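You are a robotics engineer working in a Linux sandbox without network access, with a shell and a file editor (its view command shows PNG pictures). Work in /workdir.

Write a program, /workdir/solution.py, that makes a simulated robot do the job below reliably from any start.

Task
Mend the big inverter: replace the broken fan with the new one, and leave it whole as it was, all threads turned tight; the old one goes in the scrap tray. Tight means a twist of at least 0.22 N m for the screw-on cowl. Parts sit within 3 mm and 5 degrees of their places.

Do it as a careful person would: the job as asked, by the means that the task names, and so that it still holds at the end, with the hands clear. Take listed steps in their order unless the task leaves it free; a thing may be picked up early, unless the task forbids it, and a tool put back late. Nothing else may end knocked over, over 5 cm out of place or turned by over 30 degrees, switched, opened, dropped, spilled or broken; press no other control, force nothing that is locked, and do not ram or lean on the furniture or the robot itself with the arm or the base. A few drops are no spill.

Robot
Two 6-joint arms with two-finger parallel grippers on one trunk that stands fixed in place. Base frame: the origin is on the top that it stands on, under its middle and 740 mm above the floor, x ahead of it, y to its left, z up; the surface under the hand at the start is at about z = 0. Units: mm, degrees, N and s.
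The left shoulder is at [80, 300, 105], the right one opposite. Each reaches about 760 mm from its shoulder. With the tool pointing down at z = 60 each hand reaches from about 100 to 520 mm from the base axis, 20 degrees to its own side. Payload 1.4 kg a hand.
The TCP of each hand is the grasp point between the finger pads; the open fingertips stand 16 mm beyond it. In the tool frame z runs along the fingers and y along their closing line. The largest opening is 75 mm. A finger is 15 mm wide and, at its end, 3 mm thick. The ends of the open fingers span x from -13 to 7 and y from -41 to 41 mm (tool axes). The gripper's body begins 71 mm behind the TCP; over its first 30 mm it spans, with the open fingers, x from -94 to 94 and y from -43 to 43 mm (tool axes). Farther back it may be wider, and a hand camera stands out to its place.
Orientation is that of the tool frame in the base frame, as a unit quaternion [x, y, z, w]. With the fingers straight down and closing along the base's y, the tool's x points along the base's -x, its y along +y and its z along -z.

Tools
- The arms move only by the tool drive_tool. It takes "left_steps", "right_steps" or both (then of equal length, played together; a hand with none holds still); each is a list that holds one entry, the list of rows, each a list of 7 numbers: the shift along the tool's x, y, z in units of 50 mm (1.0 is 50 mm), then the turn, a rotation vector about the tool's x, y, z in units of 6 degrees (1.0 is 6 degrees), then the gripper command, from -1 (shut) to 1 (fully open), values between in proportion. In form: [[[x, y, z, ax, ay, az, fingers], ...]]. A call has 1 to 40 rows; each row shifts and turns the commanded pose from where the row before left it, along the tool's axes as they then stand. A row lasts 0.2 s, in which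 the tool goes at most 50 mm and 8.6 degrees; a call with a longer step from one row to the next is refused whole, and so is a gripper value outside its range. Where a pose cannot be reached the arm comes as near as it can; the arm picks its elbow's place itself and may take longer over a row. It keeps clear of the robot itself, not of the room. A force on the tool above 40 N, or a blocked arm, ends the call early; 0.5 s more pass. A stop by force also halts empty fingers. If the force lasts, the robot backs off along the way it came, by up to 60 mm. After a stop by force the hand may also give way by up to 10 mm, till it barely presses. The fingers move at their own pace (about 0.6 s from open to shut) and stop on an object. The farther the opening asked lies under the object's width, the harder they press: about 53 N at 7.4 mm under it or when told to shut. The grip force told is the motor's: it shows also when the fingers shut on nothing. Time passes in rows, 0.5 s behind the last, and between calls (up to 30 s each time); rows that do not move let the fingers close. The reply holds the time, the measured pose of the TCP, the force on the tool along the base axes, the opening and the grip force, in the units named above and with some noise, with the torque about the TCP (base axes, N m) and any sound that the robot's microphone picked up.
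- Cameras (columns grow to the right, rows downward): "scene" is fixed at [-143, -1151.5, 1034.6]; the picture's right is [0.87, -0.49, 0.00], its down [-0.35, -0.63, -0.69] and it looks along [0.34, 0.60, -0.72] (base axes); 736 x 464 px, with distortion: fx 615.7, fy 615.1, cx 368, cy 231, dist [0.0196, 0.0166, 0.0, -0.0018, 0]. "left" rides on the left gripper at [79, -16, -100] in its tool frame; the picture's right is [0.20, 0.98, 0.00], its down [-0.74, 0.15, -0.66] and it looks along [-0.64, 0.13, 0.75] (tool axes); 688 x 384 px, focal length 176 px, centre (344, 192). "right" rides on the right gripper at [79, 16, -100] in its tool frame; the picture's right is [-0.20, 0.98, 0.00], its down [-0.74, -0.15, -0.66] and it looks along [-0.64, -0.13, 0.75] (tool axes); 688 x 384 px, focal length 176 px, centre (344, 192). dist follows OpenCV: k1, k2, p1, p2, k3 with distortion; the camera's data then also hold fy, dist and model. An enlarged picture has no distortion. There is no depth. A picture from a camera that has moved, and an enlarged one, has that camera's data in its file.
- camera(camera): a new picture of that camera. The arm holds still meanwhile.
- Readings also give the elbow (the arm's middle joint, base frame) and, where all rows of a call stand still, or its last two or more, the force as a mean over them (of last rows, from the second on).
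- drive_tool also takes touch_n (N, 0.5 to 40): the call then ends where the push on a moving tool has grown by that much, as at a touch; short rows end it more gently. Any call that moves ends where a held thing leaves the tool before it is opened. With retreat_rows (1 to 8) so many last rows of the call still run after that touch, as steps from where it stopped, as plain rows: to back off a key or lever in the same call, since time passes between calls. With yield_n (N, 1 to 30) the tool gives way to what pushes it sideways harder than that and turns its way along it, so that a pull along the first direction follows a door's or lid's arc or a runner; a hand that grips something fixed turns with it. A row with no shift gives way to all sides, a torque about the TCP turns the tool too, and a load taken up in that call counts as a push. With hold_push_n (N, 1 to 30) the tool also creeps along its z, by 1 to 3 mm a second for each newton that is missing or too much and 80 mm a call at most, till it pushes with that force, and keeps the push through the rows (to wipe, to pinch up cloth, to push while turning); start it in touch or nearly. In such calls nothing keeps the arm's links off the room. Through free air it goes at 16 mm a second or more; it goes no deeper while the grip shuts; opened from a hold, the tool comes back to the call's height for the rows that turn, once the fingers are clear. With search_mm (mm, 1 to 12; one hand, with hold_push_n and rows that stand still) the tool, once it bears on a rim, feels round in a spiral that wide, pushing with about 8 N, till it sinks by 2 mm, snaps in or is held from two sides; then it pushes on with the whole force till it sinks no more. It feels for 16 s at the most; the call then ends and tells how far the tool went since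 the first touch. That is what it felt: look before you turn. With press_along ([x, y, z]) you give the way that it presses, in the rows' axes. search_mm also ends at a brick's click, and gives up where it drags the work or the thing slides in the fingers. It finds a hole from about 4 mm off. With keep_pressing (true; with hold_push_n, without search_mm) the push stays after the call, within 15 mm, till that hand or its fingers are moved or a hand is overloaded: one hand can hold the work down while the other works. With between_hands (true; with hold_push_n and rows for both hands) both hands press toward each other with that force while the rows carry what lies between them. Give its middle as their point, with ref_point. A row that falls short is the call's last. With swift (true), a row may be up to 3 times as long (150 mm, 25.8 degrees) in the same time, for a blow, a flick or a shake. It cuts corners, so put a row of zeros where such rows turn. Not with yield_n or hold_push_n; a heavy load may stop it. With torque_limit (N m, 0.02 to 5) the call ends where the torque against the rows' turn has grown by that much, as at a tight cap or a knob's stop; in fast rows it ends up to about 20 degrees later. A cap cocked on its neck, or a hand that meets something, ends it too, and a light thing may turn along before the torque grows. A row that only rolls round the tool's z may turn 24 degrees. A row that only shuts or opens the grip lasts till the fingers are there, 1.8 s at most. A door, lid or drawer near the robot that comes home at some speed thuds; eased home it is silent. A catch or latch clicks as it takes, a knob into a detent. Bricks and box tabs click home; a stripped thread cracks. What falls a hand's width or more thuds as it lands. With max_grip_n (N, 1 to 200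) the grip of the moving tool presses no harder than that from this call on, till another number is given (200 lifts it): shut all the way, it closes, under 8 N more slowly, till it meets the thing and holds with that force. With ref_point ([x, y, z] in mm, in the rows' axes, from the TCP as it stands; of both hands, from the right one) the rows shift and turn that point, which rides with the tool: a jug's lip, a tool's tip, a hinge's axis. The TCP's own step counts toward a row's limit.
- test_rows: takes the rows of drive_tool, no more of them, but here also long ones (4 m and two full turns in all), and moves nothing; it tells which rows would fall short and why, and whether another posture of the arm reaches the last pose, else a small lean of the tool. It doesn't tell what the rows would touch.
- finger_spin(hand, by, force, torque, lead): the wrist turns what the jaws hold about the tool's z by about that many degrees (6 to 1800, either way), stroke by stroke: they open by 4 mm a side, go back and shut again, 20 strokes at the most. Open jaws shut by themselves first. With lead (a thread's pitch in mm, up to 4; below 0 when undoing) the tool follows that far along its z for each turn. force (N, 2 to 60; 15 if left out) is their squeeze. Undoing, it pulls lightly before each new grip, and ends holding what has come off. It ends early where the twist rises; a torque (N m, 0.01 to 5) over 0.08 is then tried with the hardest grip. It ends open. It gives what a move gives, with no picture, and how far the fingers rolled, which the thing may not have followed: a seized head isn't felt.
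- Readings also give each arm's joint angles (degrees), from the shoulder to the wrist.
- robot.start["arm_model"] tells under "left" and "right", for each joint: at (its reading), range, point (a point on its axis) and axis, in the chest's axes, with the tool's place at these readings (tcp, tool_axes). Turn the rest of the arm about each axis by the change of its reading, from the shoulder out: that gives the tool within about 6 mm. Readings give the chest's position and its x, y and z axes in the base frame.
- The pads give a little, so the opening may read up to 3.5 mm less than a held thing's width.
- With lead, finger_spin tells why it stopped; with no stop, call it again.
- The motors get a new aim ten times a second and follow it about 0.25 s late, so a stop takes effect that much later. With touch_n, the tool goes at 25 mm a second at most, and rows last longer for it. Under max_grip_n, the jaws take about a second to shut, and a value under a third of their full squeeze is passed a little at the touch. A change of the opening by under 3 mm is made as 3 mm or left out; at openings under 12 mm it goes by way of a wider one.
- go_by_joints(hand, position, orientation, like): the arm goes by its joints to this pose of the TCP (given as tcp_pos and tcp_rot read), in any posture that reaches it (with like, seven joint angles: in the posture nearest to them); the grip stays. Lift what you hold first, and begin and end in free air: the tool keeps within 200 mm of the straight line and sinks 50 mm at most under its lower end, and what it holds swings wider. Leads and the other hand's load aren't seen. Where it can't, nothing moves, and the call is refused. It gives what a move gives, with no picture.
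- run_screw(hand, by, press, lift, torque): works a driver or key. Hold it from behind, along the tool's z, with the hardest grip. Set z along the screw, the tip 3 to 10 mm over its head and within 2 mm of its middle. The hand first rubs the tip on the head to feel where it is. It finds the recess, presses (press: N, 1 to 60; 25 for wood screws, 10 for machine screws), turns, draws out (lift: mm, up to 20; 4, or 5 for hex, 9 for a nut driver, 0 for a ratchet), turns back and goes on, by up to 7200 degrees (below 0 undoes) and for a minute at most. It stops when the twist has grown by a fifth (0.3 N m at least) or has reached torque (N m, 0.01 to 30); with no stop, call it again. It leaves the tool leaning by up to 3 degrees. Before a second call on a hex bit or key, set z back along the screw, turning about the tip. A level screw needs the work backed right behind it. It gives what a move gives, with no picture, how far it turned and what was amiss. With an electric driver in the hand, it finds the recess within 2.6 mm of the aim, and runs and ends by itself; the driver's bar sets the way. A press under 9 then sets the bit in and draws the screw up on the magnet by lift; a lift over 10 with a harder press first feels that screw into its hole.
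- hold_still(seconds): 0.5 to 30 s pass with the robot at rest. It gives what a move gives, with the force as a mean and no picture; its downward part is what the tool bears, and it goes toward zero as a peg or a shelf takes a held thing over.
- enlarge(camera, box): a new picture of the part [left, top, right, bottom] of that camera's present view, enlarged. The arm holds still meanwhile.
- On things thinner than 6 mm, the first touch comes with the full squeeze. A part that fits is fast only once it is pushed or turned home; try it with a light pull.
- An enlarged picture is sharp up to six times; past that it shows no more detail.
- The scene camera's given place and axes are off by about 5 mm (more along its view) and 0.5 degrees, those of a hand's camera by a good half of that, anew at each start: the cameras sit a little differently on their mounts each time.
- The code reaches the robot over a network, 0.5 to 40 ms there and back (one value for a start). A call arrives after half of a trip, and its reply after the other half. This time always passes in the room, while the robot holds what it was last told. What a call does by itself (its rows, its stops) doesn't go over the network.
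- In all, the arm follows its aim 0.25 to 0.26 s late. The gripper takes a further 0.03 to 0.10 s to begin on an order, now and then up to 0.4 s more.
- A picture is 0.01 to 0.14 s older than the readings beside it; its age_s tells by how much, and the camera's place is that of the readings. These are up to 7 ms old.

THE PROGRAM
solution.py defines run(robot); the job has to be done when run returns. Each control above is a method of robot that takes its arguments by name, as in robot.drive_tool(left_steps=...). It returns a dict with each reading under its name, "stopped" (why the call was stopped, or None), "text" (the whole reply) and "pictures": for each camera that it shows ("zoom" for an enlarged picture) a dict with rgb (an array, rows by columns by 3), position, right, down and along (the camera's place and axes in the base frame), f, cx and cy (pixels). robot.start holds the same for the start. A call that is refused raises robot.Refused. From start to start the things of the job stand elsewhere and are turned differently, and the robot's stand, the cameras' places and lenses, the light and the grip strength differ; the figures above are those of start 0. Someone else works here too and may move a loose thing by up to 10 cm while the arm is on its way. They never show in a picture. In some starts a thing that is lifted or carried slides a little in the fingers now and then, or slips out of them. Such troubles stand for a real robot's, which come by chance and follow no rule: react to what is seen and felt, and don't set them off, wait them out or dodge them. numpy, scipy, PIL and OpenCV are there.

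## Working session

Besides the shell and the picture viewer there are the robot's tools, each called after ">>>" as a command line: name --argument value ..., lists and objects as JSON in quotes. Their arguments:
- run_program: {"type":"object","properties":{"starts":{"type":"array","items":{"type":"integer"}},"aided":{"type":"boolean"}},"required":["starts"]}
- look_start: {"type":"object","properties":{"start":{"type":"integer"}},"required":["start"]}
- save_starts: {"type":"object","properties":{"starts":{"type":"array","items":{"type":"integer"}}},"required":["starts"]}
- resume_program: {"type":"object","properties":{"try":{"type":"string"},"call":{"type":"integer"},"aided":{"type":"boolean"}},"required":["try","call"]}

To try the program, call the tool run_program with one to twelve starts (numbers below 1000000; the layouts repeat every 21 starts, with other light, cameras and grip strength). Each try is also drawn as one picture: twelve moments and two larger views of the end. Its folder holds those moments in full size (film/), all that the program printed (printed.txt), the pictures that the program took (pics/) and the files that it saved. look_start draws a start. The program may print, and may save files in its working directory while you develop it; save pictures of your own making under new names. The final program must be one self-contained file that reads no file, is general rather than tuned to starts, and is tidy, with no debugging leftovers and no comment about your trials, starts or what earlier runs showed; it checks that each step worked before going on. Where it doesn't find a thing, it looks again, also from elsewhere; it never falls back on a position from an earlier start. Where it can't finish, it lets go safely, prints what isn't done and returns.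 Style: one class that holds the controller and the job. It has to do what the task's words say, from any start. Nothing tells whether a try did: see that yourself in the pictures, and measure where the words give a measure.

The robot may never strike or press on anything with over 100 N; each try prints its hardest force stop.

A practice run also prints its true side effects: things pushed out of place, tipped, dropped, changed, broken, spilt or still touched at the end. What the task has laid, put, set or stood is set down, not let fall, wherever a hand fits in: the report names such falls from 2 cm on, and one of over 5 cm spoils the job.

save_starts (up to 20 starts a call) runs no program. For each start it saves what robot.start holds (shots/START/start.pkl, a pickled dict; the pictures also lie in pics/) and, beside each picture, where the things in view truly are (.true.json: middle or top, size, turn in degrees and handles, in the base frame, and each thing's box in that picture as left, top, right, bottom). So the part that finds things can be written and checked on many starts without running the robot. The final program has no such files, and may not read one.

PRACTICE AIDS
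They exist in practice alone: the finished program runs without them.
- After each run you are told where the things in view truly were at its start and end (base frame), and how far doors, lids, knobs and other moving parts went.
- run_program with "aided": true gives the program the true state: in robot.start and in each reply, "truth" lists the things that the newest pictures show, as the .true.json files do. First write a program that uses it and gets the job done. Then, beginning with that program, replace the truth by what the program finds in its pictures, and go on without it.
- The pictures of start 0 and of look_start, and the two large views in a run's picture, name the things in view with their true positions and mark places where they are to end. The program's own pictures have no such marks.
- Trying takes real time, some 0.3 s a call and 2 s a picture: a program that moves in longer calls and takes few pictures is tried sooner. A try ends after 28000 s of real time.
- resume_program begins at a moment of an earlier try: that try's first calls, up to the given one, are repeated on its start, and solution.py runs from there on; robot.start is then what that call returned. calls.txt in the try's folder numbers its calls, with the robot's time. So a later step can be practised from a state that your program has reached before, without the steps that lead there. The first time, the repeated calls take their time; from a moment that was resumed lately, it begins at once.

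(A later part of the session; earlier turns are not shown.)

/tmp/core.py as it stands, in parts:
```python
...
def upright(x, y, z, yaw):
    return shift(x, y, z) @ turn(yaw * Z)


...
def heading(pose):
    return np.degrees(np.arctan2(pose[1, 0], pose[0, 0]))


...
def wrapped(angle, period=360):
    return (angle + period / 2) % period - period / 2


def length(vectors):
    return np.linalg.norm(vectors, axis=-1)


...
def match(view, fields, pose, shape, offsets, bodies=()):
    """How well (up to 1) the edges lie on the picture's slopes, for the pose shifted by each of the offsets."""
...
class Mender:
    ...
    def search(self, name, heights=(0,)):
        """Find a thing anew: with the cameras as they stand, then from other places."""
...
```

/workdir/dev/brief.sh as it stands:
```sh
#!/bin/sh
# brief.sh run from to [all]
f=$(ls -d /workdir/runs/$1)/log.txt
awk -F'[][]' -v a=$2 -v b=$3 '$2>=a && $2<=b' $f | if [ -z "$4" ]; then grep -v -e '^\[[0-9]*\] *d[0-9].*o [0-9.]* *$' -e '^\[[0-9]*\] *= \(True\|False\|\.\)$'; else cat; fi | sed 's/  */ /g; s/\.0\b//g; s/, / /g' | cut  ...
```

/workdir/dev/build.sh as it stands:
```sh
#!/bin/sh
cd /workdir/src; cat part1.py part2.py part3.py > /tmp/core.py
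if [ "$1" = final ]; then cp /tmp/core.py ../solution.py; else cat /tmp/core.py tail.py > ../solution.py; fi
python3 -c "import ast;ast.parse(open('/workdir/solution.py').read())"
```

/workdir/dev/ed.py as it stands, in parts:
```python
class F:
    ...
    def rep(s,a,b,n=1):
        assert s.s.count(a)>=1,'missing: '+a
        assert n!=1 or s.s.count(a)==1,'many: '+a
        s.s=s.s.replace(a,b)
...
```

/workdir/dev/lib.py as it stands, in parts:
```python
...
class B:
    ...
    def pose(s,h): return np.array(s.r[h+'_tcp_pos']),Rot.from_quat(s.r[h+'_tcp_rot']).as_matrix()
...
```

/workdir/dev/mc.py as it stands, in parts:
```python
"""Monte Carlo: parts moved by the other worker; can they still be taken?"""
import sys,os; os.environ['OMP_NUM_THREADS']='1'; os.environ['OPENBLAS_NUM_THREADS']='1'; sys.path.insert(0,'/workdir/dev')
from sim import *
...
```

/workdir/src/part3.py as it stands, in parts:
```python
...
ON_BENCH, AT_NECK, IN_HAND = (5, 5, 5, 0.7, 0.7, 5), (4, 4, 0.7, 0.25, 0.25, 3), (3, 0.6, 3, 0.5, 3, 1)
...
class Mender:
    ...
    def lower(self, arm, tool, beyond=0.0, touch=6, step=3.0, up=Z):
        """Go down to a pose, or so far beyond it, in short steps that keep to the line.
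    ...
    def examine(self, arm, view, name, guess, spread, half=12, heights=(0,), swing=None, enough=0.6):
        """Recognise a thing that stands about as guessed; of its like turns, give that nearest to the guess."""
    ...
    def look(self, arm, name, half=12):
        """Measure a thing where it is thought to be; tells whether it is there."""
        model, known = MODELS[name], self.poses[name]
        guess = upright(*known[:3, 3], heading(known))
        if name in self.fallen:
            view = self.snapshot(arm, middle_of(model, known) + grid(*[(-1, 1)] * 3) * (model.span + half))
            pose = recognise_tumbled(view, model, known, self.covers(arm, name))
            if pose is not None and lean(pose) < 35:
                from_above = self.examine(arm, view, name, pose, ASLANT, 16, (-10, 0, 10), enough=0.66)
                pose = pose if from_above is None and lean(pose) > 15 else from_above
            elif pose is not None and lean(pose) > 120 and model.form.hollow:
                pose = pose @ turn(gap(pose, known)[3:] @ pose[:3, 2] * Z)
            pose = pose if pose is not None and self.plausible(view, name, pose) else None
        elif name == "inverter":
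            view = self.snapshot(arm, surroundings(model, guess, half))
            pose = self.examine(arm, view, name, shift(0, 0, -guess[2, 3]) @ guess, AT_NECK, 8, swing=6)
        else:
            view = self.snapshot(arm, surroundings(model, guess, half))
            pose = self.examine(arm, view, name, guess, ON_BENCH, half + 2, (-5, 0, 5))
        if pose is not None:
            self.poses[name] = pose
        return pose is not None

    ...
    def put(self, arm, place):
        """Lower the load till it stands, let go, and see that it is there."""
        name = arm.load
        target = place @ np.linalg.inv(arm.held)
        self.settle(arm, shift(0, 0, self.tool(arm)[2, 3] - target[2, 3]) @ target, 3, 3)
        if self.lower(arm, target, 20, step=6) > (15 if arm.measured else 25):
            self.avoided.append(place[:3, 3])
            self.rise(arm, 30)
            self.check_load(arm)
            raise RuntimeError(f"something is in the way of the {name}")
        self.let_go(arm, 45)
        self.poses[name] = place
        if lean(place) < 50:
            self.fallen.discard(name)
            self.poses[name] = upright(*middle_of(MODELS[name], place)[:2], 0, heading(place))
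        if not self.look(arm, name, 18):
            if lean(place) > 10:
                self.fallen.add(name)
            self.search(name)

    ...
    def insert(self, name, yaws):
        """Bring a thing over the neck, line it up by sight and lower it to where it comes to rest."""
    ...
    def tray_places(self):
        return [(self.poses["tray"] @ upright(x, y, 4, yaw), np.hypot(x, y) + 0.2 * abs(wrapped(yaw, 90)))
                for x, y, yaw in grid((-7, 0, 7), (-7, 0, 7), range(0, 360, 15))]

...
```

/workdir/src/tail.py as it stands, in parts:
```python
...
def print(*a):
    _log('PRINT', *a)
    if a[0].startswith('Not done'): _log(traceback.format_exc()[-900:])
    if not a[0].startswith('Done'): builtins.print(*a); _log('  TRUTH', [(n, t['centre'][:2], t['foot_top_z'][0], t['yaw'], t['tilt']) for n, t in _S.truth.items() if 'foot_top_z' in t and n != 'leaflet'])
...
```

>>> run_program --starts '[139,140,141,142,143,144,145,146,147,148,149,150]' --aided true

```text
start 139: the program ran to its end; ended at 572 s after 467 calls; force stops 0; side effects: none; picture: runs/056_start139/film.png
truly, at the start (base frame, mm): big inverter middle [280.0, -311.0, 49.0], turned -124.0 degrees; new fan middle [309.0, -71.0, 21.0], turned -132.0 degrees; screw-on cowl middle [255.0, -348.0, 118.0], turned -124.0 degrees; mend scrap top [227.0, -573.0, 4.0], turned -55.0 degrees; leaflet middle [649.0, -361.0, 203.0], turned -87.0 degrees; scrap tray middle [227.0, -573.0, 15.0], turned -55.0 degrees
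truly, at the end (base frame, mm): big inverter middle [281.0, -311.0, 49.0], turned -124.0 degrees; screw-on cowl middle [255.0, -348.0, 118.0], turned -4.0 degrees; broken fan middle [227.0, -574.0, 25.0], turned -145.0 degrees; mend scrap top [227.0, -573.0, 4.0], turned -55.0 degrees; scrap tray middle [227.0, -573.0, 15.0], turned -55.0 degrees; leaflet middle [649.0, -361.0, 203.0], turned -87.0 degrees

start 140: the program ran to its end; ended at 637 s after 506 calls; force stops 0; side effects: none; picture: runs/056_start140/film.png
truly, at the start (base frame, mm): big inverter middle [358.0, -151.0, 49.0], turned -91.0 degrees; new fan middle [298.0, 196.0, 21.0], turned 77.0 degrees; screw-on cowl middle [358.0, -196.0, 118.0], turned -91.0 degrees; mend scrap top [365.0, -539.0, 4.0], turned -119.0 degrees; scrap tray middle [365.0, -539.0, 15.0], turned -119.0 degrees; leaflet middle [657.0, -87.0, 203.0], turned -93.0 degrees
truly, at the end (base frame, mm): big inverter middle [358.0, -151.0, 49.0], turned -91.0 degrees; new fan middle [358.0, -196.0, 76.0], turned 89.0 degrees; screw-on cowl middle [358.0, -196.0, 118.0], turned -76.0 degrees; broken fan middle [368.0, -539.0, 25.0], turned 150.0 degrees; mend scrap top [365.0, -539.0, 4.0], turned -119.0 degrees; scrap tray middle [365.0, -539.0, 15.0], turned -119.0 degrees

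start 141: the program ran to its end; ended at 436 s after 418 calls; force stops 0; side effects: none; picture: runs/056_start141/film.png
truly, at the start (base frame, mm): big inverter middle [422.0, -299.0, 49.0], turned -94.0 degrees; new fan middle [396.0, -97.0, 21.0], turned -176.0 degrees; screw-on cowl middle [420.0, -344.0, 118.0], turned -94.0 degrees; mend scrap top [225.0, -608.0, 4.0], turned -117.0 degrees; scrap tray middle [225.0, -608.0, 15.0], turned -117.0 degrees
truly, at the end (base frame, mm): big inverter middle [422.0, -299.0, 49.0], turned -94.0 degrees; dust filter middle [253.0, -197.0, 17.0], turned -59.0 degrees; new fan middle [396.0, -97.0, 21.0], turned -176.0 degrees; screw-on cowl middle [228.0, -369.0, 32.0], turned -150.0 degrees; broken fan middle [326.0, -493.0, 21.0], turned -120.0 degrees; mend scrap top [225.0, -608.0, 4.0], turned -117.0 degrees; scrap tray middle [225.0, -608.0, 15.0], turned -117.0 degrees; leaflet middle [656.0, -277.0, 203.0], turned -90.0 degrees
Setback: something is in the way of the old fan.
Setback: something is in the way of the old fan.
Setback: something is in the way of the old fan.
Setback: something is in the way of the old fan.
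Setback: something is in the way of the old fan.
Setback: something is in the way of the old fan.
Setback: something is in the way of the old fan.
Setback: something is in the way of the old fan.
Setback: something is in the way of the old fan.
Setback: something is in the way of the old fan.
Not done (something is in the way of the old fan): scrap the old fan, fit the new fan, put the filter back, screw the cowl on tight.

start 142: the program ran to its end; ended at 610 s after 505 calls; force stops 0; side effects: none; picture: runs/056_start142/film.png
truly, at the start (base frame, mm): big inverter middle [339.0, 321.0, 49.0], turned -53.0 degrees; new fan middle [314.0, 627.0, 21.0], turned -174.0 degrees; screw-on cowl middle [366.0, 285.0, 118.0], turned -53.0 degrees; scrap tray middle [307.0, -79.0, 15.0], turned -75.0 degrees; leaflet middle [645.0, 218.0, 203.0], turned -92.0 degrees
truly, at the end (base frame, mm): big inverter middle [339.0, 321.0, 49.0], turned -53.0 degrees; new fan middle [366.0, 285.0, 76.0], turned 127.0 degrees; screw-on cowl middle [366.0, 285.0, 118.0], turned -9.0 degrees; broken fan middle [312.0, -84.0, 25.0], turned -61.0 degrees; mend scrap top [307.0, -79.0, 4.0], turned -75.0 degrees; scrap tray middle [307.0, -79.0, 15.0], turned -75.0 degrees; leaflet middle [645.0, 218.0, 203.0], turned -92.0 degrees

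start 143: the program ran to its end; ended at 682 s after 549 calls; force stops 0; side effects: none; picture: runs/056_start143/film.png
truly, at the start (base frame, mm): big inverter middle [362.0, -145.0, 49.0], turned -111.0 degrees; new fan middle [376.0, 176.0, 21.0], turned 48.0 degrees; screw-on cowl middle [346.0, -187.0, 118.0], turned -111.0 degrees; mend scrap top [333.0, -451.0, 4.0], turned -124.0 degrees; scrap tray middle [333.0, -451.0, 15.0], turned -124.0 degrees; leaflet middle [654.0, -52.0, 203.0], turned -93.0 degrees
truly, at the end (base frame, mm): big inverter middle [362.0, -145.0, 49.0], turned -111.0 degrees; new fan middle [346.0, -187.0, 76.0], turned 70.0 degrees; screw-on cowl middle [346.0, -187.0, 118.0], turned -66.0 degrees; broken fan middle [332.0, -449.0, 25.0], turned 147.0 degrees; mend scrap top [333.0, -451.0, 4.0], turned -124.0 degrees; scrap tray middle [333.0, -451.0, 15.0], turned -124.0 degrees

start 144: the program ran to its end; ended at 587 s after 464 calls; force stops 0; side effects: none; picture: runs/056_start144/film.png
truly, at the start (base frame, mm): big inverter middle [298.0, -240.0, 49.0], turned -133.0 degrees; new fan middle [181.0, -28.0, 21.0], turned 113.0 degrees; screw-on cowl middle [267.0, -273.0, 118.0], turned -133.0 degrees; mend scrap top [229.0, -643.0, 4.0], turned -109.0 degrees; leaflet middle [633.0, -240.0, 203.0], turned -90.0 degrees; scrap tray middle [229.0, -643.0, 15.0], turned -109.0 degrees
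truly, at the end (base frame, mm): big inverter middle [298.0, -240.0, 49.0], turned -133.0 degrees; screw-on cowl middle [267.0, -273.0, 118.0], turned -178.0 degrees; broken fan middle [231.0, -643.0, 25.0], turned 161.0 degrees; mend scrap top [229.0, -643.0, 4.0], turned -109.0 degrees; scrap tray middle [229.0, -643.0, 15.0], turned -109.0 degrees; leaflet middle [633.0, -240.0, 203.0], turned -90.0 degrees

start 145: the program ran to its end; ended at 590 s after 478 calls; force stops 0; side effects: none; picture: runs/056_start145/film.png
truly, at the start (base frame, mm): big inverter middle [375.0, -279.0, 49.0], turned -94.0 degrees; new fan middle [174.0, -92.0, 21.0], turned 16.0 degrees; screw-on cowl middle [372.0, -324.0, 118.0], turned -94.0 degrees; mend scrap top [294.0, -622.0, 4.0], turned -53.0 degrees; leaflet middle [647.0, -354.0, 203.0], turned -94.0 degrees; scrap tray middle [294.0, -622.0, 15.0], turned -53.0 degrees
truly, at the end (base frame, mm): big inverter middle [375.0, -279.0, 49.0], turned -94.0 degrees; screw-on cowl middle [372.0, -324.0, 118.0], turned -94.0 degrees; broken fan middle [294.0, -622.0, 25.0], turned -143.0 degrees; mend scrap top [294.0, -622.0, 4.0], turned -53.0 degrees; scrap tray middle [294.0, -622.0, 15.0], turned -53.0 degrees; leaflet middle [647.0, -354.0, 203.0], turned -94.0 degrees

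start 146: the program ran to its end; ended at 591 s after 475 calls; force stops 0; side effects: none; picture: runs/056_start146/film.png
truly, at the start (base frame, mm): big inverter middle [364.0, -264.0, 49.0], turned -90.0 degrees; new fan middle [261.0, -74.0, 21.0], turned 36.0 degrees; screw-on cowl middle [364.0, -309.0, 118.0], turned -25.0 degrees; mend scrap top [311.0, -551.0, 4.0], turned -91.0 degrees; scrap tray middle [311.0, -551.0, 15.0], turned -91.0 degrees; leaflet middle [641.0, -268.0, 203.0], turned -90.0 degrees
truly, at the end (base frame, mm): big inverter middle [364.0, -264.0, 49.0], turned -90.0 degrees; screw-on cowl middle [364.0, -309.0, 118.0], turned -91.0 degrees; broken fan middle [319.0, -551.0, 25.0], turned 179.0 degrees; mend scrap top [311.0, -551.0, 4.0], turned -91.0 degrees; scrap tray middle [311.0, -551.0, 15.0], turned -91.0 degrees; leaflet middle [641.0, -268.0, 203.0], turned -90.0 degrees

start 147: the program ran to its end; ended at 601 s after 481 calls; force stops 0; side effects: none; picture: runs/056_start147/film.png
truly, at the start (base frame, mm): big inverter middle [292.0, -315.0, 49.0], turned -123.0 degrees; new fan middle [253.0, -46.0, 21.0], turned -151.0 degrees; screw-on cowl middle [267.0, -353.0, 118.0], turned -123.0 degrees; mend scrap top [198.0, -585.0, 4.0], turned -67.0 degrees; leaflet middle [644.0, -352.0, 203.0], turned -91.0 degrees; scrap tray middle [198.0, -585.0, 15.0], turned -67.0 degrees
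truly, at the end (base frame, mm): big inverter middle [292.0, -315.0, 49.0], turned -123.0 degrees; screw-on cowl middle [267.0, -353.0, 118.0], turned -109.0 degrees; broken fan middle [197.0, -584.0, 25.0], turned -157.0 degrees; mend scrap top [198.0, -585.0, 4.0], turned -67.0 degrees; scrap tray middle [198.0, -585.0, 15.0], turned -67.0 degrees; leaflet middle [644.0, -352.0, 203.0], turned -91.0 degrees
Setback: the fingers missed the new fan.

start 148: the program ran to its end; ended at 607 s after 492 calls; force stops 0; side effects: none; picture: runs/056_start148/film.png
truly, at the start (base frame, mm): big inverter middle [332.0, -179.0, 49.0], turned -110.0 degrees; new fan middle [148.0, 126.0, 21.0], turned -136.0 degrees; screw-on cowl middle [317.0, -221.0, 118.0], turned -107.0 degrees; mend scrap top [344.0, -570.0, 4.0], turned -99.0 degrees; leaflet middle [655.0, -217.0, 203.0], turned -90.0 degrees; scrap tray middle [344.0, -570.0, 15.0], turned -99.0 degrees
truly, at the end (base frame, mm): big inverter middle [332.0, -179.0, 49.0], turned -110.0 degrees; screw-on cowl middle [317.0, -221.0, 118.0], turned -66.0 degrees; broken fan middle [344.0, -572.0, 25.0], turned 171.0 degrees; mend scrap top [344.0, -570.0, 4.0], turned -99.0 degrees; scrap tray middle [344.0, -570.0, 15.0], turned -99.0 degrees; leaflet middle [655.0, -217.0, 203.0], turned -90.0 degrees

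start 149: the program ran to its end; ended at 648 s after 518 calls; force stops 0; side effects: none; picture: runs/056_start149/film.png
truly, at the start (base frame, mm): big inverter middle [338.0, -162.0, 49.0], turned -58.0 degrees; new fan middle [451.0, 57.0, 21.0], turned 173.0 degrees; screw-on cowl middle [362.0, -200.0, 118.0], turned -58.0 degrees; mend scrap top [431.0, -522.0, 4.0], turned -104.0 degrees; scrap tray middle [431.0, -522.0, 15.0], turned -104.0 degrees; leaflet middle [650.0, -243.0, 203.0], turned -91.0 degrees
truly, at the end (base frame, mm): big inverter middle [338.0, -162.0, 49.0], turned -58.0 degrees; new fan middle [362.0, -200.0, 76.0], turned 122.0 degrees; screw-on cowl middle [362.0, -200.0, 118.0], turned -73.0 degrees; broken fan middle [434.0, -524.0, 25.0], turned -30.0 degrees; mend scrap top [431.0, -522.0, 4.0], turned -104.0 degrees; scrap tray middle [431.0, -522.0, 15.0], turned -104.0 degrees; leaflet middle [650.0, -243.0, 203.0], turned -91.0 degrees

start 150: the program ran to its end; ended at 609 s after 485 calls; force stops 0; side effects: none; picture: runs/056_start150/film.png
truly, at the start (base frame, mm): big inverter middle [300.0, -354.0, 49.0], turned -75.0 degrees; new fan middle [349.0, -87.0, 21.0], turned 113.0 degrees; screw-on cowl middle [312.0, -397.0, 118.0], turned -75.0 degrees; mend scrap top [235.0, -614.0, 4.0], turned -82.0 degrees; scrap tray middle [235.0, -614.0, 15.0], turned -82.0 degrees
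truly, at the end (base frame, mm): big inverter middle [300.0, -354.0, 49.0], turned -75.0 degrees; screw-on cowl middle [312.0, -397.0, 118.0], turned -106.0 degrees; broken fan middle [235.0, -614.0, 25.0], turned -82.0 degrees; mend scrap top [235.0, -614.0, 4.0], turned -82.0 degrees; scrap tray middle [235.0, -614.0, 15.0], turned -82.0 degrees; leaflet middle [633.0, -303.0, 203.0], turned -90.0 degrees
```

```bash
cd /workdir; n=$(grep -m1 "Setback" runs/056_start141/log.txt | sed 's/^\[\([0-9]*\)\].*/\1/'); dev/brief.sh 056_start141 $((n-28)) $((n+4)) all | cut -c1-165 | grep -v "= True"
```

```text
[220] d1 <423.8 -343.6 132 y-4.2 l10.3> e [ 0.9 0.2 1.9 0. -0.2 -0.2] F [-0.1 0.1 1.7] Tz -0.05 o 53 
[220] lower right <422.9 -344.3 102.1 y-4 l10.1>
[221] d2 <423.2 -344.1 125.8 y-4.1 l10.1> e [ 0.4 0.2 -0.2 0. 0.1 -0. ] F [1.9 0.3 2.2] Tz -0.06 o 53 
[222] d2 <423.3 -344.4 119.8 y-4.1 l10.1> e [ 0.5 -0. -0.2 0. 0.1 -0.1] F [3.6 0.2 1.8] Tz -0.07 o 53 
[223] d2 <422.2 -344.5 113.1 y-3.8 l10> e [-0.5 0. -0.9 -0. 0.2 0.3] F [6 0 2.6] Tz -0.07 o 53 
[224] d2 <423.1 -345.4 108.5 y-3.7 l10.1> e [ 0.3 -1.2 0.4 -0. 0.1 0.2] F [3.3 0.1 1.4] Tz -0.08 o 53 
[225] d2 <422.5 -345.4 101 y-3.7 l10.1> e [-0.3 -0.5 -1.1 -0.1 0.1 0.3] F [5.9 -1.6 1.4] Tz -0.02 o 53 
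[225] = -1.07
[225] clasp right old fan grip(w36 c7 phi10)
[226] d1 <422.9 -345.3 100.9 y-3.7 l10.3> e [ 0.1 -0.4 -1.2 0.1 -0.2 0.3] F [7.3 -0.8 1.8] Tz 0.04 o 35.1 
[227] d4 <423.9 -345.4 110 y-3.7 l10.5> e [ 1. -0.2 -2.9 -0.1 -0.2 -0. ] F [0.4 0.7 -4] Tz -0.03 o 35.1 ['heard: pop']
[228] d6 <428.3 -345.9 151.8 y-3.7 l11.8> e [ 4.5 0.1 -0.3 -0.1 -1.3 -0. ] F [-5.9 0.8 -3.6] Tz -0.03 o 35.1 
[228] check_load right
[229] v34 old fan OK <430.6 -345.9 107.7 y-94.1 l1.8> 0.82 68 ('slid' array([ 0.6 0.2 -0.2 0.3 -0.1 0.4])) truth ([425 -344] 106 -94 2)
[229] approach right <226.7 -616.1 48.1 y-26.8 l10> [ 0. 0. 45.]
[231] d19 <230 -618.8 147.6 y-27.4 l10.3> e [ 2.5 -3.2 -4.2 -0.2 -0.3 -0.5] F [2.3 -5.5 2.3] Tz -0.05 o 35.1 
[232] d4 <227.7 -614.6 89.4 y-26.9 l9.4> e [ 0.3 1. -3.8 1. 0.2 0. ] F [1.3 -3.8 1.1] Tz -0.02 o 35.1 
[233] d1 <229.3 -617.5 92.9 y-26.7 l10.7> e [ 2.6 -1.5 -0.2 -0.5 -0.5 0.2] F [2.3 -5.9 0.6] Tz 0.02 o 35.1 
[234] d1 <228.9 -618 93.3 y-26.8 l10.8> e [ 2. -2.1 0.2 -0.6 -0.6 0. ] F [-1.6 2.1 -3.1] Tz 0 o 35.1 
[235] d1 <227.3 -616.4 94.3 y-26.9 l10.3> e [ 0.3 -0.4 1.2 -0. -0.2 -0.1] F [-1.8 4.2 -1.9] Tz 0.01 o 35.1 
[235] check_load right
[236] v35 old fan OK <229.1 -616.7 47.3 y-116.6 l1.6> 0.93 78 ('slid' array([-0.1 0.  3.  -0.2 -1.3 -0.7])) truth ([225 -612] 38 -116 3)
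[236] look right tray 20
[237] v36 tray OK <234.2 -609.1 -9.2 y63.1 l0.9> 0.84 49 truth ([225 -608] 0 -117 0)
[237] put right <234.2 -609.1 -5.2 y-116.9 l0.9>
[238] d2 <233.2 -610.8 93.6 y-26.5 l8.4> e [ 0.2 -0.6 -0.7 -0.3 -0.4 1. ] F [-2.8 4.9 -3.3] Tz 0.07 o 35.1 
[238] lower right <234.4 -609.5 41.9 y-27.3 l7.8> 20
[239] d2 <232.8 -606.7 89.4 y-27.1 l7.2> e [-1.6 2.7 1.8 0.6 0.3 0.3] F [-0.9 -0.4 1.8] Tz 0.05 o 35.1 
[240] d2 <233.3 -607.1 80.8 y-27.5 l7.3> e [-1.1 2.3 -0.9 0.6 0.3 -0.2] F [1 -3.3 1] Tz 0.05 o 35.1 
[241] d2 <234.6 -609.2 76.5 y-27.5 l7.8> e [ 0.2 0.2 0.8 -0. -0. -0.2] F [1 -1.8 1.5] Tz 0.01 o 35.1 
[242] d2 <235.1 -609.8 70.6 y-27.5 l7.9> e [ 0.9 -0.4 0.9 -0. -0.1 -0. ] F [-1.2 0 0.7] Tz 0.02 o 35.1 
[243] d2 <235 -609.6 64.1 y-27.5 l7.9> e [ 0.6 -0.2 0.4 -0.1 -0. -0.2] F [0.4 -0.7 1.5] Tz 0.03 o 35.1 
[244] d2 <234.4 -608.1 58.9 y-27.4 l7.7> e [-0.2 1.2 1.2 -0. 0.2 -0.2] F [-0.4 -1.6 5.8] Tz 0.02 o 35.1 
[245] d2 <234.2 -608.6 58.5 y-27.4 l7.8> e [-0.8 0.5 6.7 -0.2 0.2 -0.3] F [-3.2 5.1 -0.6] Tz 0.01 o 35.1 STOP row 2 the force on the tool changed by as muc 
[246] d4 <234.2 -608.7 58.3 y-27.4 l7.8> e [ 0. 0.8 12.5 -0.2 0.2 -0.1] F [-1.1 2.4 1.2] Tz -0.02 o 35.1 STOP row 3 the force on the tool changed by as muc 
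[246] = 16.38
[247] d6 <235.8 -611.3 85.2 y-27.4 l7.8> e [ 1.8 -2.5 -3.1 0. 0. -0. ] F [0.2 -0.3 -4.2] Tz -0.06 o 35.1 
[247] check_load right
[248] v37 old fan OK <236.6 -611.6 37.9 y-116.5 l0.4> 0.79 66 ('slid' array([-1.1 0.  0.4 -0.2 -1.3 -0.6])) truth ([234 -606] 29 -117 1)
[248] PRINT Setback: something is in the way of the old fan.
[248] TRUTH [('big inverter' [422 -299] 0 -94 0) ('new fan' [396 -97] 0 -176 0) ('screw-on cowl' [228 -369] 0 -150 0) ('scrap tray' [225 -608] 0 -117 0) ('dust filte
[248] approach right <234.4 -609.4 42.1 y-27.8 l6.5> [ 0. 0. 45.]
[250] d1 <236.6 -612.6 87 y-27.3 l8> e [ 1. -1.1 -0.1 -0.2 -0.1 -0. ] F [-1.9 4.4 -2.6] Tz -0.02 o 35.1 
[251] d1 <236.3 -611.1 87.3 y-27.3 l7.5> e [ 2.2 -1.5 0.2 -0.6 -0.8 0.4] F [-4.1 4.7 -2.4] Tz 0.05 o 35.1 
[251] check_load right
[252] v38 old fan OK <236.8 -611.2 40.1 y-116.3 l0.1> 0.85 71 ('slid' array([ 0.1 0.1 -0.1 -0.2 -0.  -0.1])) truth ([234 -607] 32 -117 1)
[252] look right tray 20
```

```bash
cd /workdir; n=$(grep -m1 "Setback" runs/056_start147/log.txt | sed 's/^\[\([0-9]*\)\].*/\1/'); dev/brief.sh 056_start147 $((n-14)) $((n+10)) all | cut -c1-165 | grep -v "= True"
```

```text
[241] d2 <197.5 -592.3 113.5 y-67.7 l8.5> e [ 0.4 -2.5 -2.2 -0.3 -0.2 -0.2] F [-1 2.5 -2.4] Tz 0.04 o 54.1 
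[242] d39 <263.8 -52.3 118.4 y116.6 l10> e [ 5.5 -1.8 2.6 0.3 -0.7 -1.6] F [-2.3 -3.7 -1.3] Tz -0.04 o 54.1 
[243] d1 <258.9 -48.4 117.4 y118.7 l10.4> e [ 1.6 1.1 1.6 0.5 -0.3 0.3] F [0 -0.5 2.2] Tz -0.03 o 54.1 
[244] d3 <255.8 -52.5 80 y118.7 l9.8> e [-2. -2.4 2.9 -0.5 0.6 0.8] F [-0.9 0.5 2.1] Tz -0.03 o 54.1 
[245] d1 <258.2 -48.5 76.3 y119 l10.2> e [ 0.8 1.1 -1.1 0.2 -0.1 0.6] F [0.7 0.4 2.8] Tz 0.03 o 54.1 
[245] look right new fan 22
[246] v38 new fan OK <252.3 -46.7 1.8 y29.1 l0.5> 0.89 106 truth ([253 -46] 0 -151 0)
[247] d1 <255.9 -48.4 73.8 y119.1 l10.2> e [ 2.2 0.4 -1.4 -0.2 -0.2 -0. ] F [2.9 3.3 0.6] Tz 0.05 o 54.1 
[248] d1 <252.7 -48.1 74.2 y119.1 l10.3> e [-0.8 0.6 -0.9 -0.2 -0.1 0.1] F [3.9 3.5 0.6] Tz 0.03 o 54.1 
[248] lower right <253.4 -48.5 47.2 y119.1 l10.5>
[249] d2 <252 -48.4 70 y119.1 l10.4> e [-0.4 -0.6 1.2 -0.1 -0. -0.2] F [2.3 2.3 0.6] Tz 0.03 o 54.1 
[250] d2 <252.9 -47.7 64.9 y119.1 l10.6> e [-0.2 0.6 1.5 0.1 -0.1 -0. ] F [-0.6 -0.3 1.9] Tz 0 o 54.1 
[251] d2 <253.2 -48.8 58.5 y118.9 l10.5> e [-0.2 -0.2 0.5 -0. -0. -0.2] F [-0.6 0.4 1.9] Tz -0.04 o 54.1 
[252] d2 <253.1 -48.3 52.9 y118.9 l10.7> e [-0.5 0.4 0.3 0.2 0. -0.2] F [-1.7 -0.3 2.4] Tz -0.06 o 54.1 
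[253] d2 <253.3 -48.5 47.2 y118.8 l10.6> e [ 0.2 -0.1 0. 0.1 0.1 -0.2] F [0.1 0 2.3] Tz -0.03 o 54.1 
[253] = 0.04
[253] clasp right new fan grip(w36 c7 phi10)
[254] d1 <252.6 -48.8 45.3 y118.8 l10.8> e [-0.5 -0.3 -1.8 0.2 0.4 -0.1] F [2.2 3.4 0.6] Tz -0.02 o 0 
[255] d1 <252.8 -48.6 45.2 y118.8 l10.8> e [-0.5 0. -1.9 0.2 0.4 -0.1] F [0.6 1.1 0.4] Tz -0.03 o 59.8 
[255] PRINT Setback: the fingers missed the new fan.
[255] TRUTH [('big inverter' [292 -315] 0 -123 0) ('new fan' [269 -96] 0 -150 0) ('screw-on cowl' [356 -552] 0 -120 0) ('scrap tray' [198 -585] 0 -67 0) ('dust filte
[255] insert new fan ((0 0) (180 0))
[255] fetch new fan .
[255] plan new fan ((<269.1 -355.9 57.8 y-122.9 l0.4> 0) (<269.1 -355.9 57.8 y57.1 l0.4> 0))
[255] = (right grip(w36 c7 phi10) None)
[256] d1 <252.8 -48.5 45.3 y118.9 l10.8> e [-0.6 0.2 -1.9 0.2 0.4 0. ] F [0.7 1.1 0.4] Tz -0.08 o 52.9 
[256] approach right <253.4 -48.5 47.2 y119.1 l10.5> [ 0.2 -0.2 32. ]
[258] d3 <254.7 -45 75.9 y119 l11.3> e [ 2.1 3.2 -3.5 0.7 -0.3 -0.1] F [0.4 -0.6 -2.7] Tz -0.03 o 52.9 
[259] d1 <253.3 -46.9 76.1 y118.9 l11.1> e [ 0. 1.6 -3.1 0.4 0.4 -0.3] F [-2 -1 -2.4] Tz -0.05 o 52.9 
[260] d1 <252.6 -47.8 78 y118.9 l11.1> e [-1.1 1. -1.1 0.3 0.3 -0.1] F [-0.5 0.4 -2.8] Tz -0.05 o 52.9 
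[260] look right new fan 22
[261] v39 new fan FAIL <254.1 -71 1.8 y120.4 l1.3> 0.30 36 truth ([269 -96] 0 -150 0)
[261] = False
[261] search new fan (0 88)
[262] check_place right new fan [268. -96. 0.] <252.3 -46.7 1.8 y29.1 l0.5>
[263] v40 new fan OK <268.6 -95.5 1.5 y30.1 l0.1> 0.84 103 truth ([269 -96] 0 -150 0)
[263] plan new fan ((<269.1 -355.9 57.8 y-122.9 l0.4> 0) (<269.1 -355.9 57.8 y57.1 l0.4> 0))
[263] = (right grip(w36 c7 phi10) None)
[264] d1 <252.7 -48 78.2 y118.9 l11.1> e [-1.2 0.9 -0.9 0.2 0.2 -0.1] F [0 1.1 -1.8] Tz -0.04 o 52.9 
[264] approach right <269.2 -96.5 45.3 y120.1 l10> [ 0. 0. 32.]
```

```bash
cd /workdir; grep "tray \(OK\|FAIL\)" runs/056_start141/log.txt | cut -c1-110 | head -8; grep "errors" runs/056_start141/log.txt | tail -1 | cut -c1-250; cat > dev/zerr.py <<'EOF'
import re,glob,sys,numpy as np
np.set_printoptions(precision=1,suppress=True)
E=[];T=[];L=[]
for f in sorted(sum((glob.glob(f'/workdir/runs/{r}_*/log.txt') for r in sys.argv[1:]),[])):
    e=[];t=[];last=None;lf=[];put=False
    for l in open(f):
        m=re.search(r'v\d+ ([a-z ]+?) OK <(\S+) (\S+) (\S+) .*truth \(\[(.*?), (.*?)\], (.*?), ',l)
        if m:
            d=np.array([float(m[i])-float(m[i+3]) for i in(2,3,4)])
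            if 'slid' in l: e.append(d[2])
            elif m[1]=='tray': t.append(d[2])
        if re.search(r'\] +put ',l): put=True
        m=re.search(r'\] += (-?[\d.]+)$',l)
        if m and put: lf.append(float(m[1])); put=False
    E.append(max(e,key=abs));T.append(max(t,key=abs));L.append(max(lf))
print('hand z',np.sort(E));print('tray z',np.sort(T));print('left',np.sort(L))
EOF
python dev/zerr.py 051 053 056
```

```text
[41]      v8 tray OK <228.4 -615.1 -3.2 y62.8 l0.6> 1.00 73  truth ([225.0, -608.0], 0.0, -117.0, 0)
[237]     v36 tray OK <234.2 -609.1 -9.2 y63.1 l0.9> 0.84 49  truth ([225.0, -608.0], 0.0, -117.0, 0)
[253]     v39 tray OK <229.8 -607.4 -10.7 y62.8 l0.8> 0.89 51  truth ([225.0, -608.0], 0.0, -117.0, 0)
[268]     v42 tray OK <225.1 -620.5 -4.1 y62.3 l0.4> 0.87 47  truth ([225.0, -608.0], 0.0, -117.0, 0)
[274]     v44 tray OK <230.0 -606.6 -8.8 y62.9 l0.9> 0.84 49  truth ([225.0, -608.0], 0.0, -117.0, 0)
[280]     v46 tray OK <231.3 -608.6 -9.6 y62.9 l0.7> 0.93 51  truth ([225.0, -608.0], 0.0, -117.0, 0)
[296]     v49 tray OK <229.9 -607.7 -9.9 y62.7 l0.8> 0.88 49  truth ([225.0, -608.0], 0.0, -117.0, 0)
[310]     v52 tray OK <228.9 -606.7 -9.5 y62.9 l0.8> 0.82 45  truth ([225.0, -608.0], 0.0, -117.0, 0)
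[35]     errors [ 0.  -0.   0.  -0.3  1.1  4.6  2.  -1.   0.9 -4.3 -3.6  1.9 -0.2 -0.1  0. ] tips [4.9 3.4 8. ] rms [0.31, 0.46, 0.26, 0.11, 0.1, 0.17] <424.1 -344.7 86.0 y85.9 l0.0>
hand z [ 2.3  3.   3.1  3.4  4.   4.1  4.6  4.6  5.3  5.4  5.4  5.5  5.5  5.7
  5.7  5.8  5.9  5.9  6.1  6.4  6.4  6.5  6.6  6.6  6.8  7.4  7.4  7.7
  7.8  8.1  8.6  9.2 10.5 10.8 10.9 11.5]
tray z [-10.7  -8.7  -5.5  -5.2  -4.3   0.8   1.5   2.8   2.8   2.9   3.    3.
   3.3   3.3   3.3   3.8   3.9   4.1   4.3   4.3   4.4   4.5   4.5   4.8
   4.9   5.7   5.9   7.3   7.9   8.2   8.4   8.6   9.1   9.8  11.7  14.3]
left [ 1.   1.   1.1  1.1  1.3  1.4  1.5  1.5  1.6  1.8  1.8  1.9  1.9  1.9
  1.9  1.9  2.   2.   2.2  2.3  2.4  2.4  2.4  2.5  2.5  2.5  2.5  2.7
  3.   3.2  3.2  3.8  4.9  5.9  6.3 18. ]
```

```bash
cd /workdir; cat > /tmp/e1.py <<'EOF'
import sys; sys.path.insert(0,'/workdir/dev')
from ed import F
with F('part3.py') as f:
    f.rep('''        if self.lower(arm, target, 20, step=6) > (15 if arm.measured else 25):
''','''        refusals = sum(length(place[:3, 3] - other) < 25 for other in self.avoided)
        if self.lower(arm, target, 20, step=6) > (15 if arm.measured else 25) + 3 * refusals:
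''')
    f.rep('''        return [(self.poses["tray"] @ upright(x, y, 4, yaw), np.hypot(x, y) + 0.2 * abs(wrapped(yaw, 90)))
''','''        floor = upright(*self.poses["tray"][:2, 3], 4, heading(self.poses["tray"]))
        return [(floor @ upright(x, y, 0, yaw), np.hypot(x, y) + 0.2 * abs(wrapped(yaw, 90)))
''')
    f.rep('''            pose = self.examine(arm, view, name, guess, ON_BENCH, half + 2, (-5, 0, 5))
''','''            pose = self.examine(arm, view, name, guess, ON_BENCH, half + 2, (-5, 0, 5))
            if pose is not None and name == "tray":
                pose[2, 3] = 0
''')
    f.rep('''        floor = upright(*self.poses["tray"][:2, 3], 4, heading(self.poses["tray"]))
        return [(floor @ upright(x, y, 0, yaw), np.hypot''','''        return [(self.poses["tray"] @ upright(x, y, 4, yaw), np.hypot''')
EOF
python /tmp/e1.py; cat > dev/stats.py <<'EOF'
import re,glob,sys,numpy as np
from collections import defaultdict as D
np.set_printoptions(precision=2,suppress=True,linewidth=200)
S=D(list);Fl=D(list);seat=D(list);rms=[];ins=D(list);tz=[];idle=[]
for f in sorted(sum((glob.glob(f'/workdir/runs/{r}_*/log.txt') for r in sys.argv[1:]),[])):
    step='';txt=open(f).read();L=txt.split('\n');insp=None;tag=f.split('start')[1][:-8];low=0
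    for i,l in enumerate(L):
        m=re.search(r'STEP (\S+)',l)
        if m: step=m[1]
        m=re.search(r'v\d+ ([a-z ]+?) (OK|FAIL) <(\S+) (\S+) (\S+) .*> (\S+) (\d+) ',l)
        if m:
            k=(m[1],'hand' if 'slid' in l else 'high' if float(m[5])>40 else 'bench')
            (S if m[2]=='OK' else Fl)[k].append((float(m[6]),int(m[7]),tag))
        m=re.search(r'\] +inspect (.*)',l)
        if m: insp=m[1]
        m=re.search(r'\] += <(\S+) (\S+) (\S+) y(\S+) l(\S+)>',l)
        if m and insp: seat[insp,step].append([np.hypot(float(m[1]),float(m[2])),float(m[3]),float(m[5])]); insp=None
        if re.search(r'\] +lower \w+ <.*> 5$',l): low+=1
    rms.append(max(max(eval(x)[:3]) for x in re.findall(r'rms (\[.*?\])',txt)))
    ins[low].append(tag)
    if 'Done: screw' in txt:
        t=txt[txt.rindex('tighten'):]; idle.append(float(re.match(r'tighten (\S+)',t)[1])); tz.append(max(map(float,re.findall(r'Tz (\S+)',t))))
for k in sorted(S): a=np.array([x[:2] for x in S[k]]); print(k,len(a),'share',np.percentile(a[:,0],[0,5,50]),'count',a[:,1].min(),'FAIL',[f'{x[2]}:{x[0]}/{x[1]}' for x in Fl[k] if x[0]>.45][:8],len(Fl[k]))
for k,v in seat.items(): v=np.array(v); print(k,v.min(0),v.max(0))
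print('rms',np.sort(rms)[-6:]); print('insert lowers',{k:len(v) if k==3 else v for k,v in ins.items()}); print('idle',np.sort(idle)[[0,1,-2,-1]],'tz',np.sort(tz)[[0,1,-2,-1]])
EOF
python dev/stats.py 051 053 056
```

```text
('cowl', 'bench') 71 share [0.81 0.83 0.92] count 86.0 FAIL [] 1
('cowl', 'hand') 156 share [0.71 0.8  0.88] count 75.0 FAIL [] 0
('cowl', 'high') 843 share [0.71 0.81 0.9 ] count 44.0 FAIL [] 19
('filter', 'bench') 85 share [0.85 0.86 0.91] count 75.0 FAIL [] 5
('filter', 'hand') 149 share [0.81 0.85 0.88] count 87.0 FAIL [] 0
('filter', 'high') 106 share [0.84 0.87 0.91] count 116.0 FAIL [] 0
('inverter', 'bench') 270 share [0.62 0.76 0.94] count 32.0 FAIL [] 0
('new fan', 'bench') 109 share [0.71 0.78 0.9 ] count 31.0 FAIL ['105:0.53/20'] 50
('new fan', 'hand') 69 share [0.68 0.69 0.83] count 66.0 FAIL ['105:0.64/63', '108:0.66/64', '127:0.67/68', '137:0.66/66', '146:0.67/66'] 5
('old fan', 'bench') 43 share [0.66 0.69 0.78] count 67.0 FAIL [] 0
('old fan', 'hand') 100 share [0.69 0.72 0.83] count 56.0 FAIL ['137:0.65/45', '138:0.67/57'] 2
('old fan', 'high') 72 share [0.9  0.91 0.96] count 51.0 FAIL [] 0
('tray', 'bench') 89 share [0.65 0.8  0.95] count 24.0 FAIL ['110:0.46/21', '134:0.63/29', '137:0.64/21', '137:0.47/15', '137:0.62/21', '137:0.49/34', '137:0.6/21', '137:0.6/21'] 76
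('filter', 'remove_filter') [ 0.  84.9  0.1] [ 2.12 86.    0.6 ]
('old fan', 'scrap_old_fan') [ 0.1 55.2  0. ] [ 1.56 56.4   0.4 ]
('filter', 'fit_filter') [ 0.  85.1  0. ] [ 2.28 86.2   0.4 ]
('cowl', 'fit_cowl') [ 0.63 84.5   0.  ] [ 2.52 85.9   0.6 ]
rms [0.67 0.69 0.74 0.89 0.91 1.41]
insert lowers {3: 22, 5: ['105', '113', '134', '136', '138', '140'], 4: ['106', '110', '132'], 6: ['107', '111'], 7: ['108'], 1: ['128'], 0: ['141']}
idle [0.08 0.08 0.13 0.13] tz [0.81 0.81 1.18 1.22]
```

```bash
cd /workdir; cat > /tmp/t5.py <<'EOF'
import re,glob,sys
for f in sorted(sum((glob.glob(f'/workdir/runs/{r}_*/log.txt') for r in sys.argv[1:]),[])):
    step='';out={};wait=False;inv=hand=None
    for l in open(f):
        m=re.search(r'STEP (\S+)',l)
        if m: step=m[1]
        m=re.search(r'v\d+ ([a-z ]+?) (OK|FAIL) <(\S+) (\S+) (\S+) y(\S+) l(\S+)>.*truth \(\[(.*?), (.*?)\], (.*?), (.*?), (.*?)\)',l)
        if m and 'slid' in l: hand=m
        if re.search(r'\] +lower \w+ <.*> 5$',l): wait=True
        m=re.search(r'\] += (-?[\d.]+)$',l)
        if m and wait: out.setdefault(step,[]).append(f"{float(m[1]):.0f}{'' if hand[2]=='OK' else '?'}"); wait=False
    o={k:' '.join(v) for k,v in out.items() if len(v)>1}
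    if o: print(f[14:-8],o)
EOF
python /tmp/t5.py 028 037 051 053 056
```

```text
028_start52 {'fit_cowl': '6 -0'}
028_start53 {'fit_cowl': '5 -2'}
028_start62 {'fit_filter': '10 0'}
028_start65 {'fit_cowl': '5 4 -1'}
037_start93 {'fit_filter': '14 14 15 8 15 15 15 16 16 16 15 15 15 15 14 15 15 1', 'fit_cowl': '4 -1'}
037_start97 {'fit_filter': '12 9 13 1', 'fit_cowl': '6 -1'}
051_start105 {'fit_filter': '12 7 0'}
051_start106 {'fit_cowl': '6 -1'}
051_start107 {'fit_cowl': '6 5 5 -1'}
051_start108 {'fit_filter': '12 13 1', 'fit_cowl': '5 6 -1'}
051_start110 {'fit_filter': '13 0'}
051_start111 {'fit_filter': '7 0', 'fit_cowl': '5 5 -1'}
051_start113 {'fit_cowl': '6 5 -1'}
053_start132 {'fit_filter': '13 0'}
053_start134 {'fit_cowl': '5 5 -1'}
053_start136 {'fit_cowl': '5 5 -1'}
053_start138 {'fit_filter': '13 13 0'}
056_start140 {'fit_cowl': '5 4 -1'}
```

```bash
cd /workdir; dev/build.sh; python -c "import ast;ast.parse(open('solution.py').read())"
```

```text
(no output)
```

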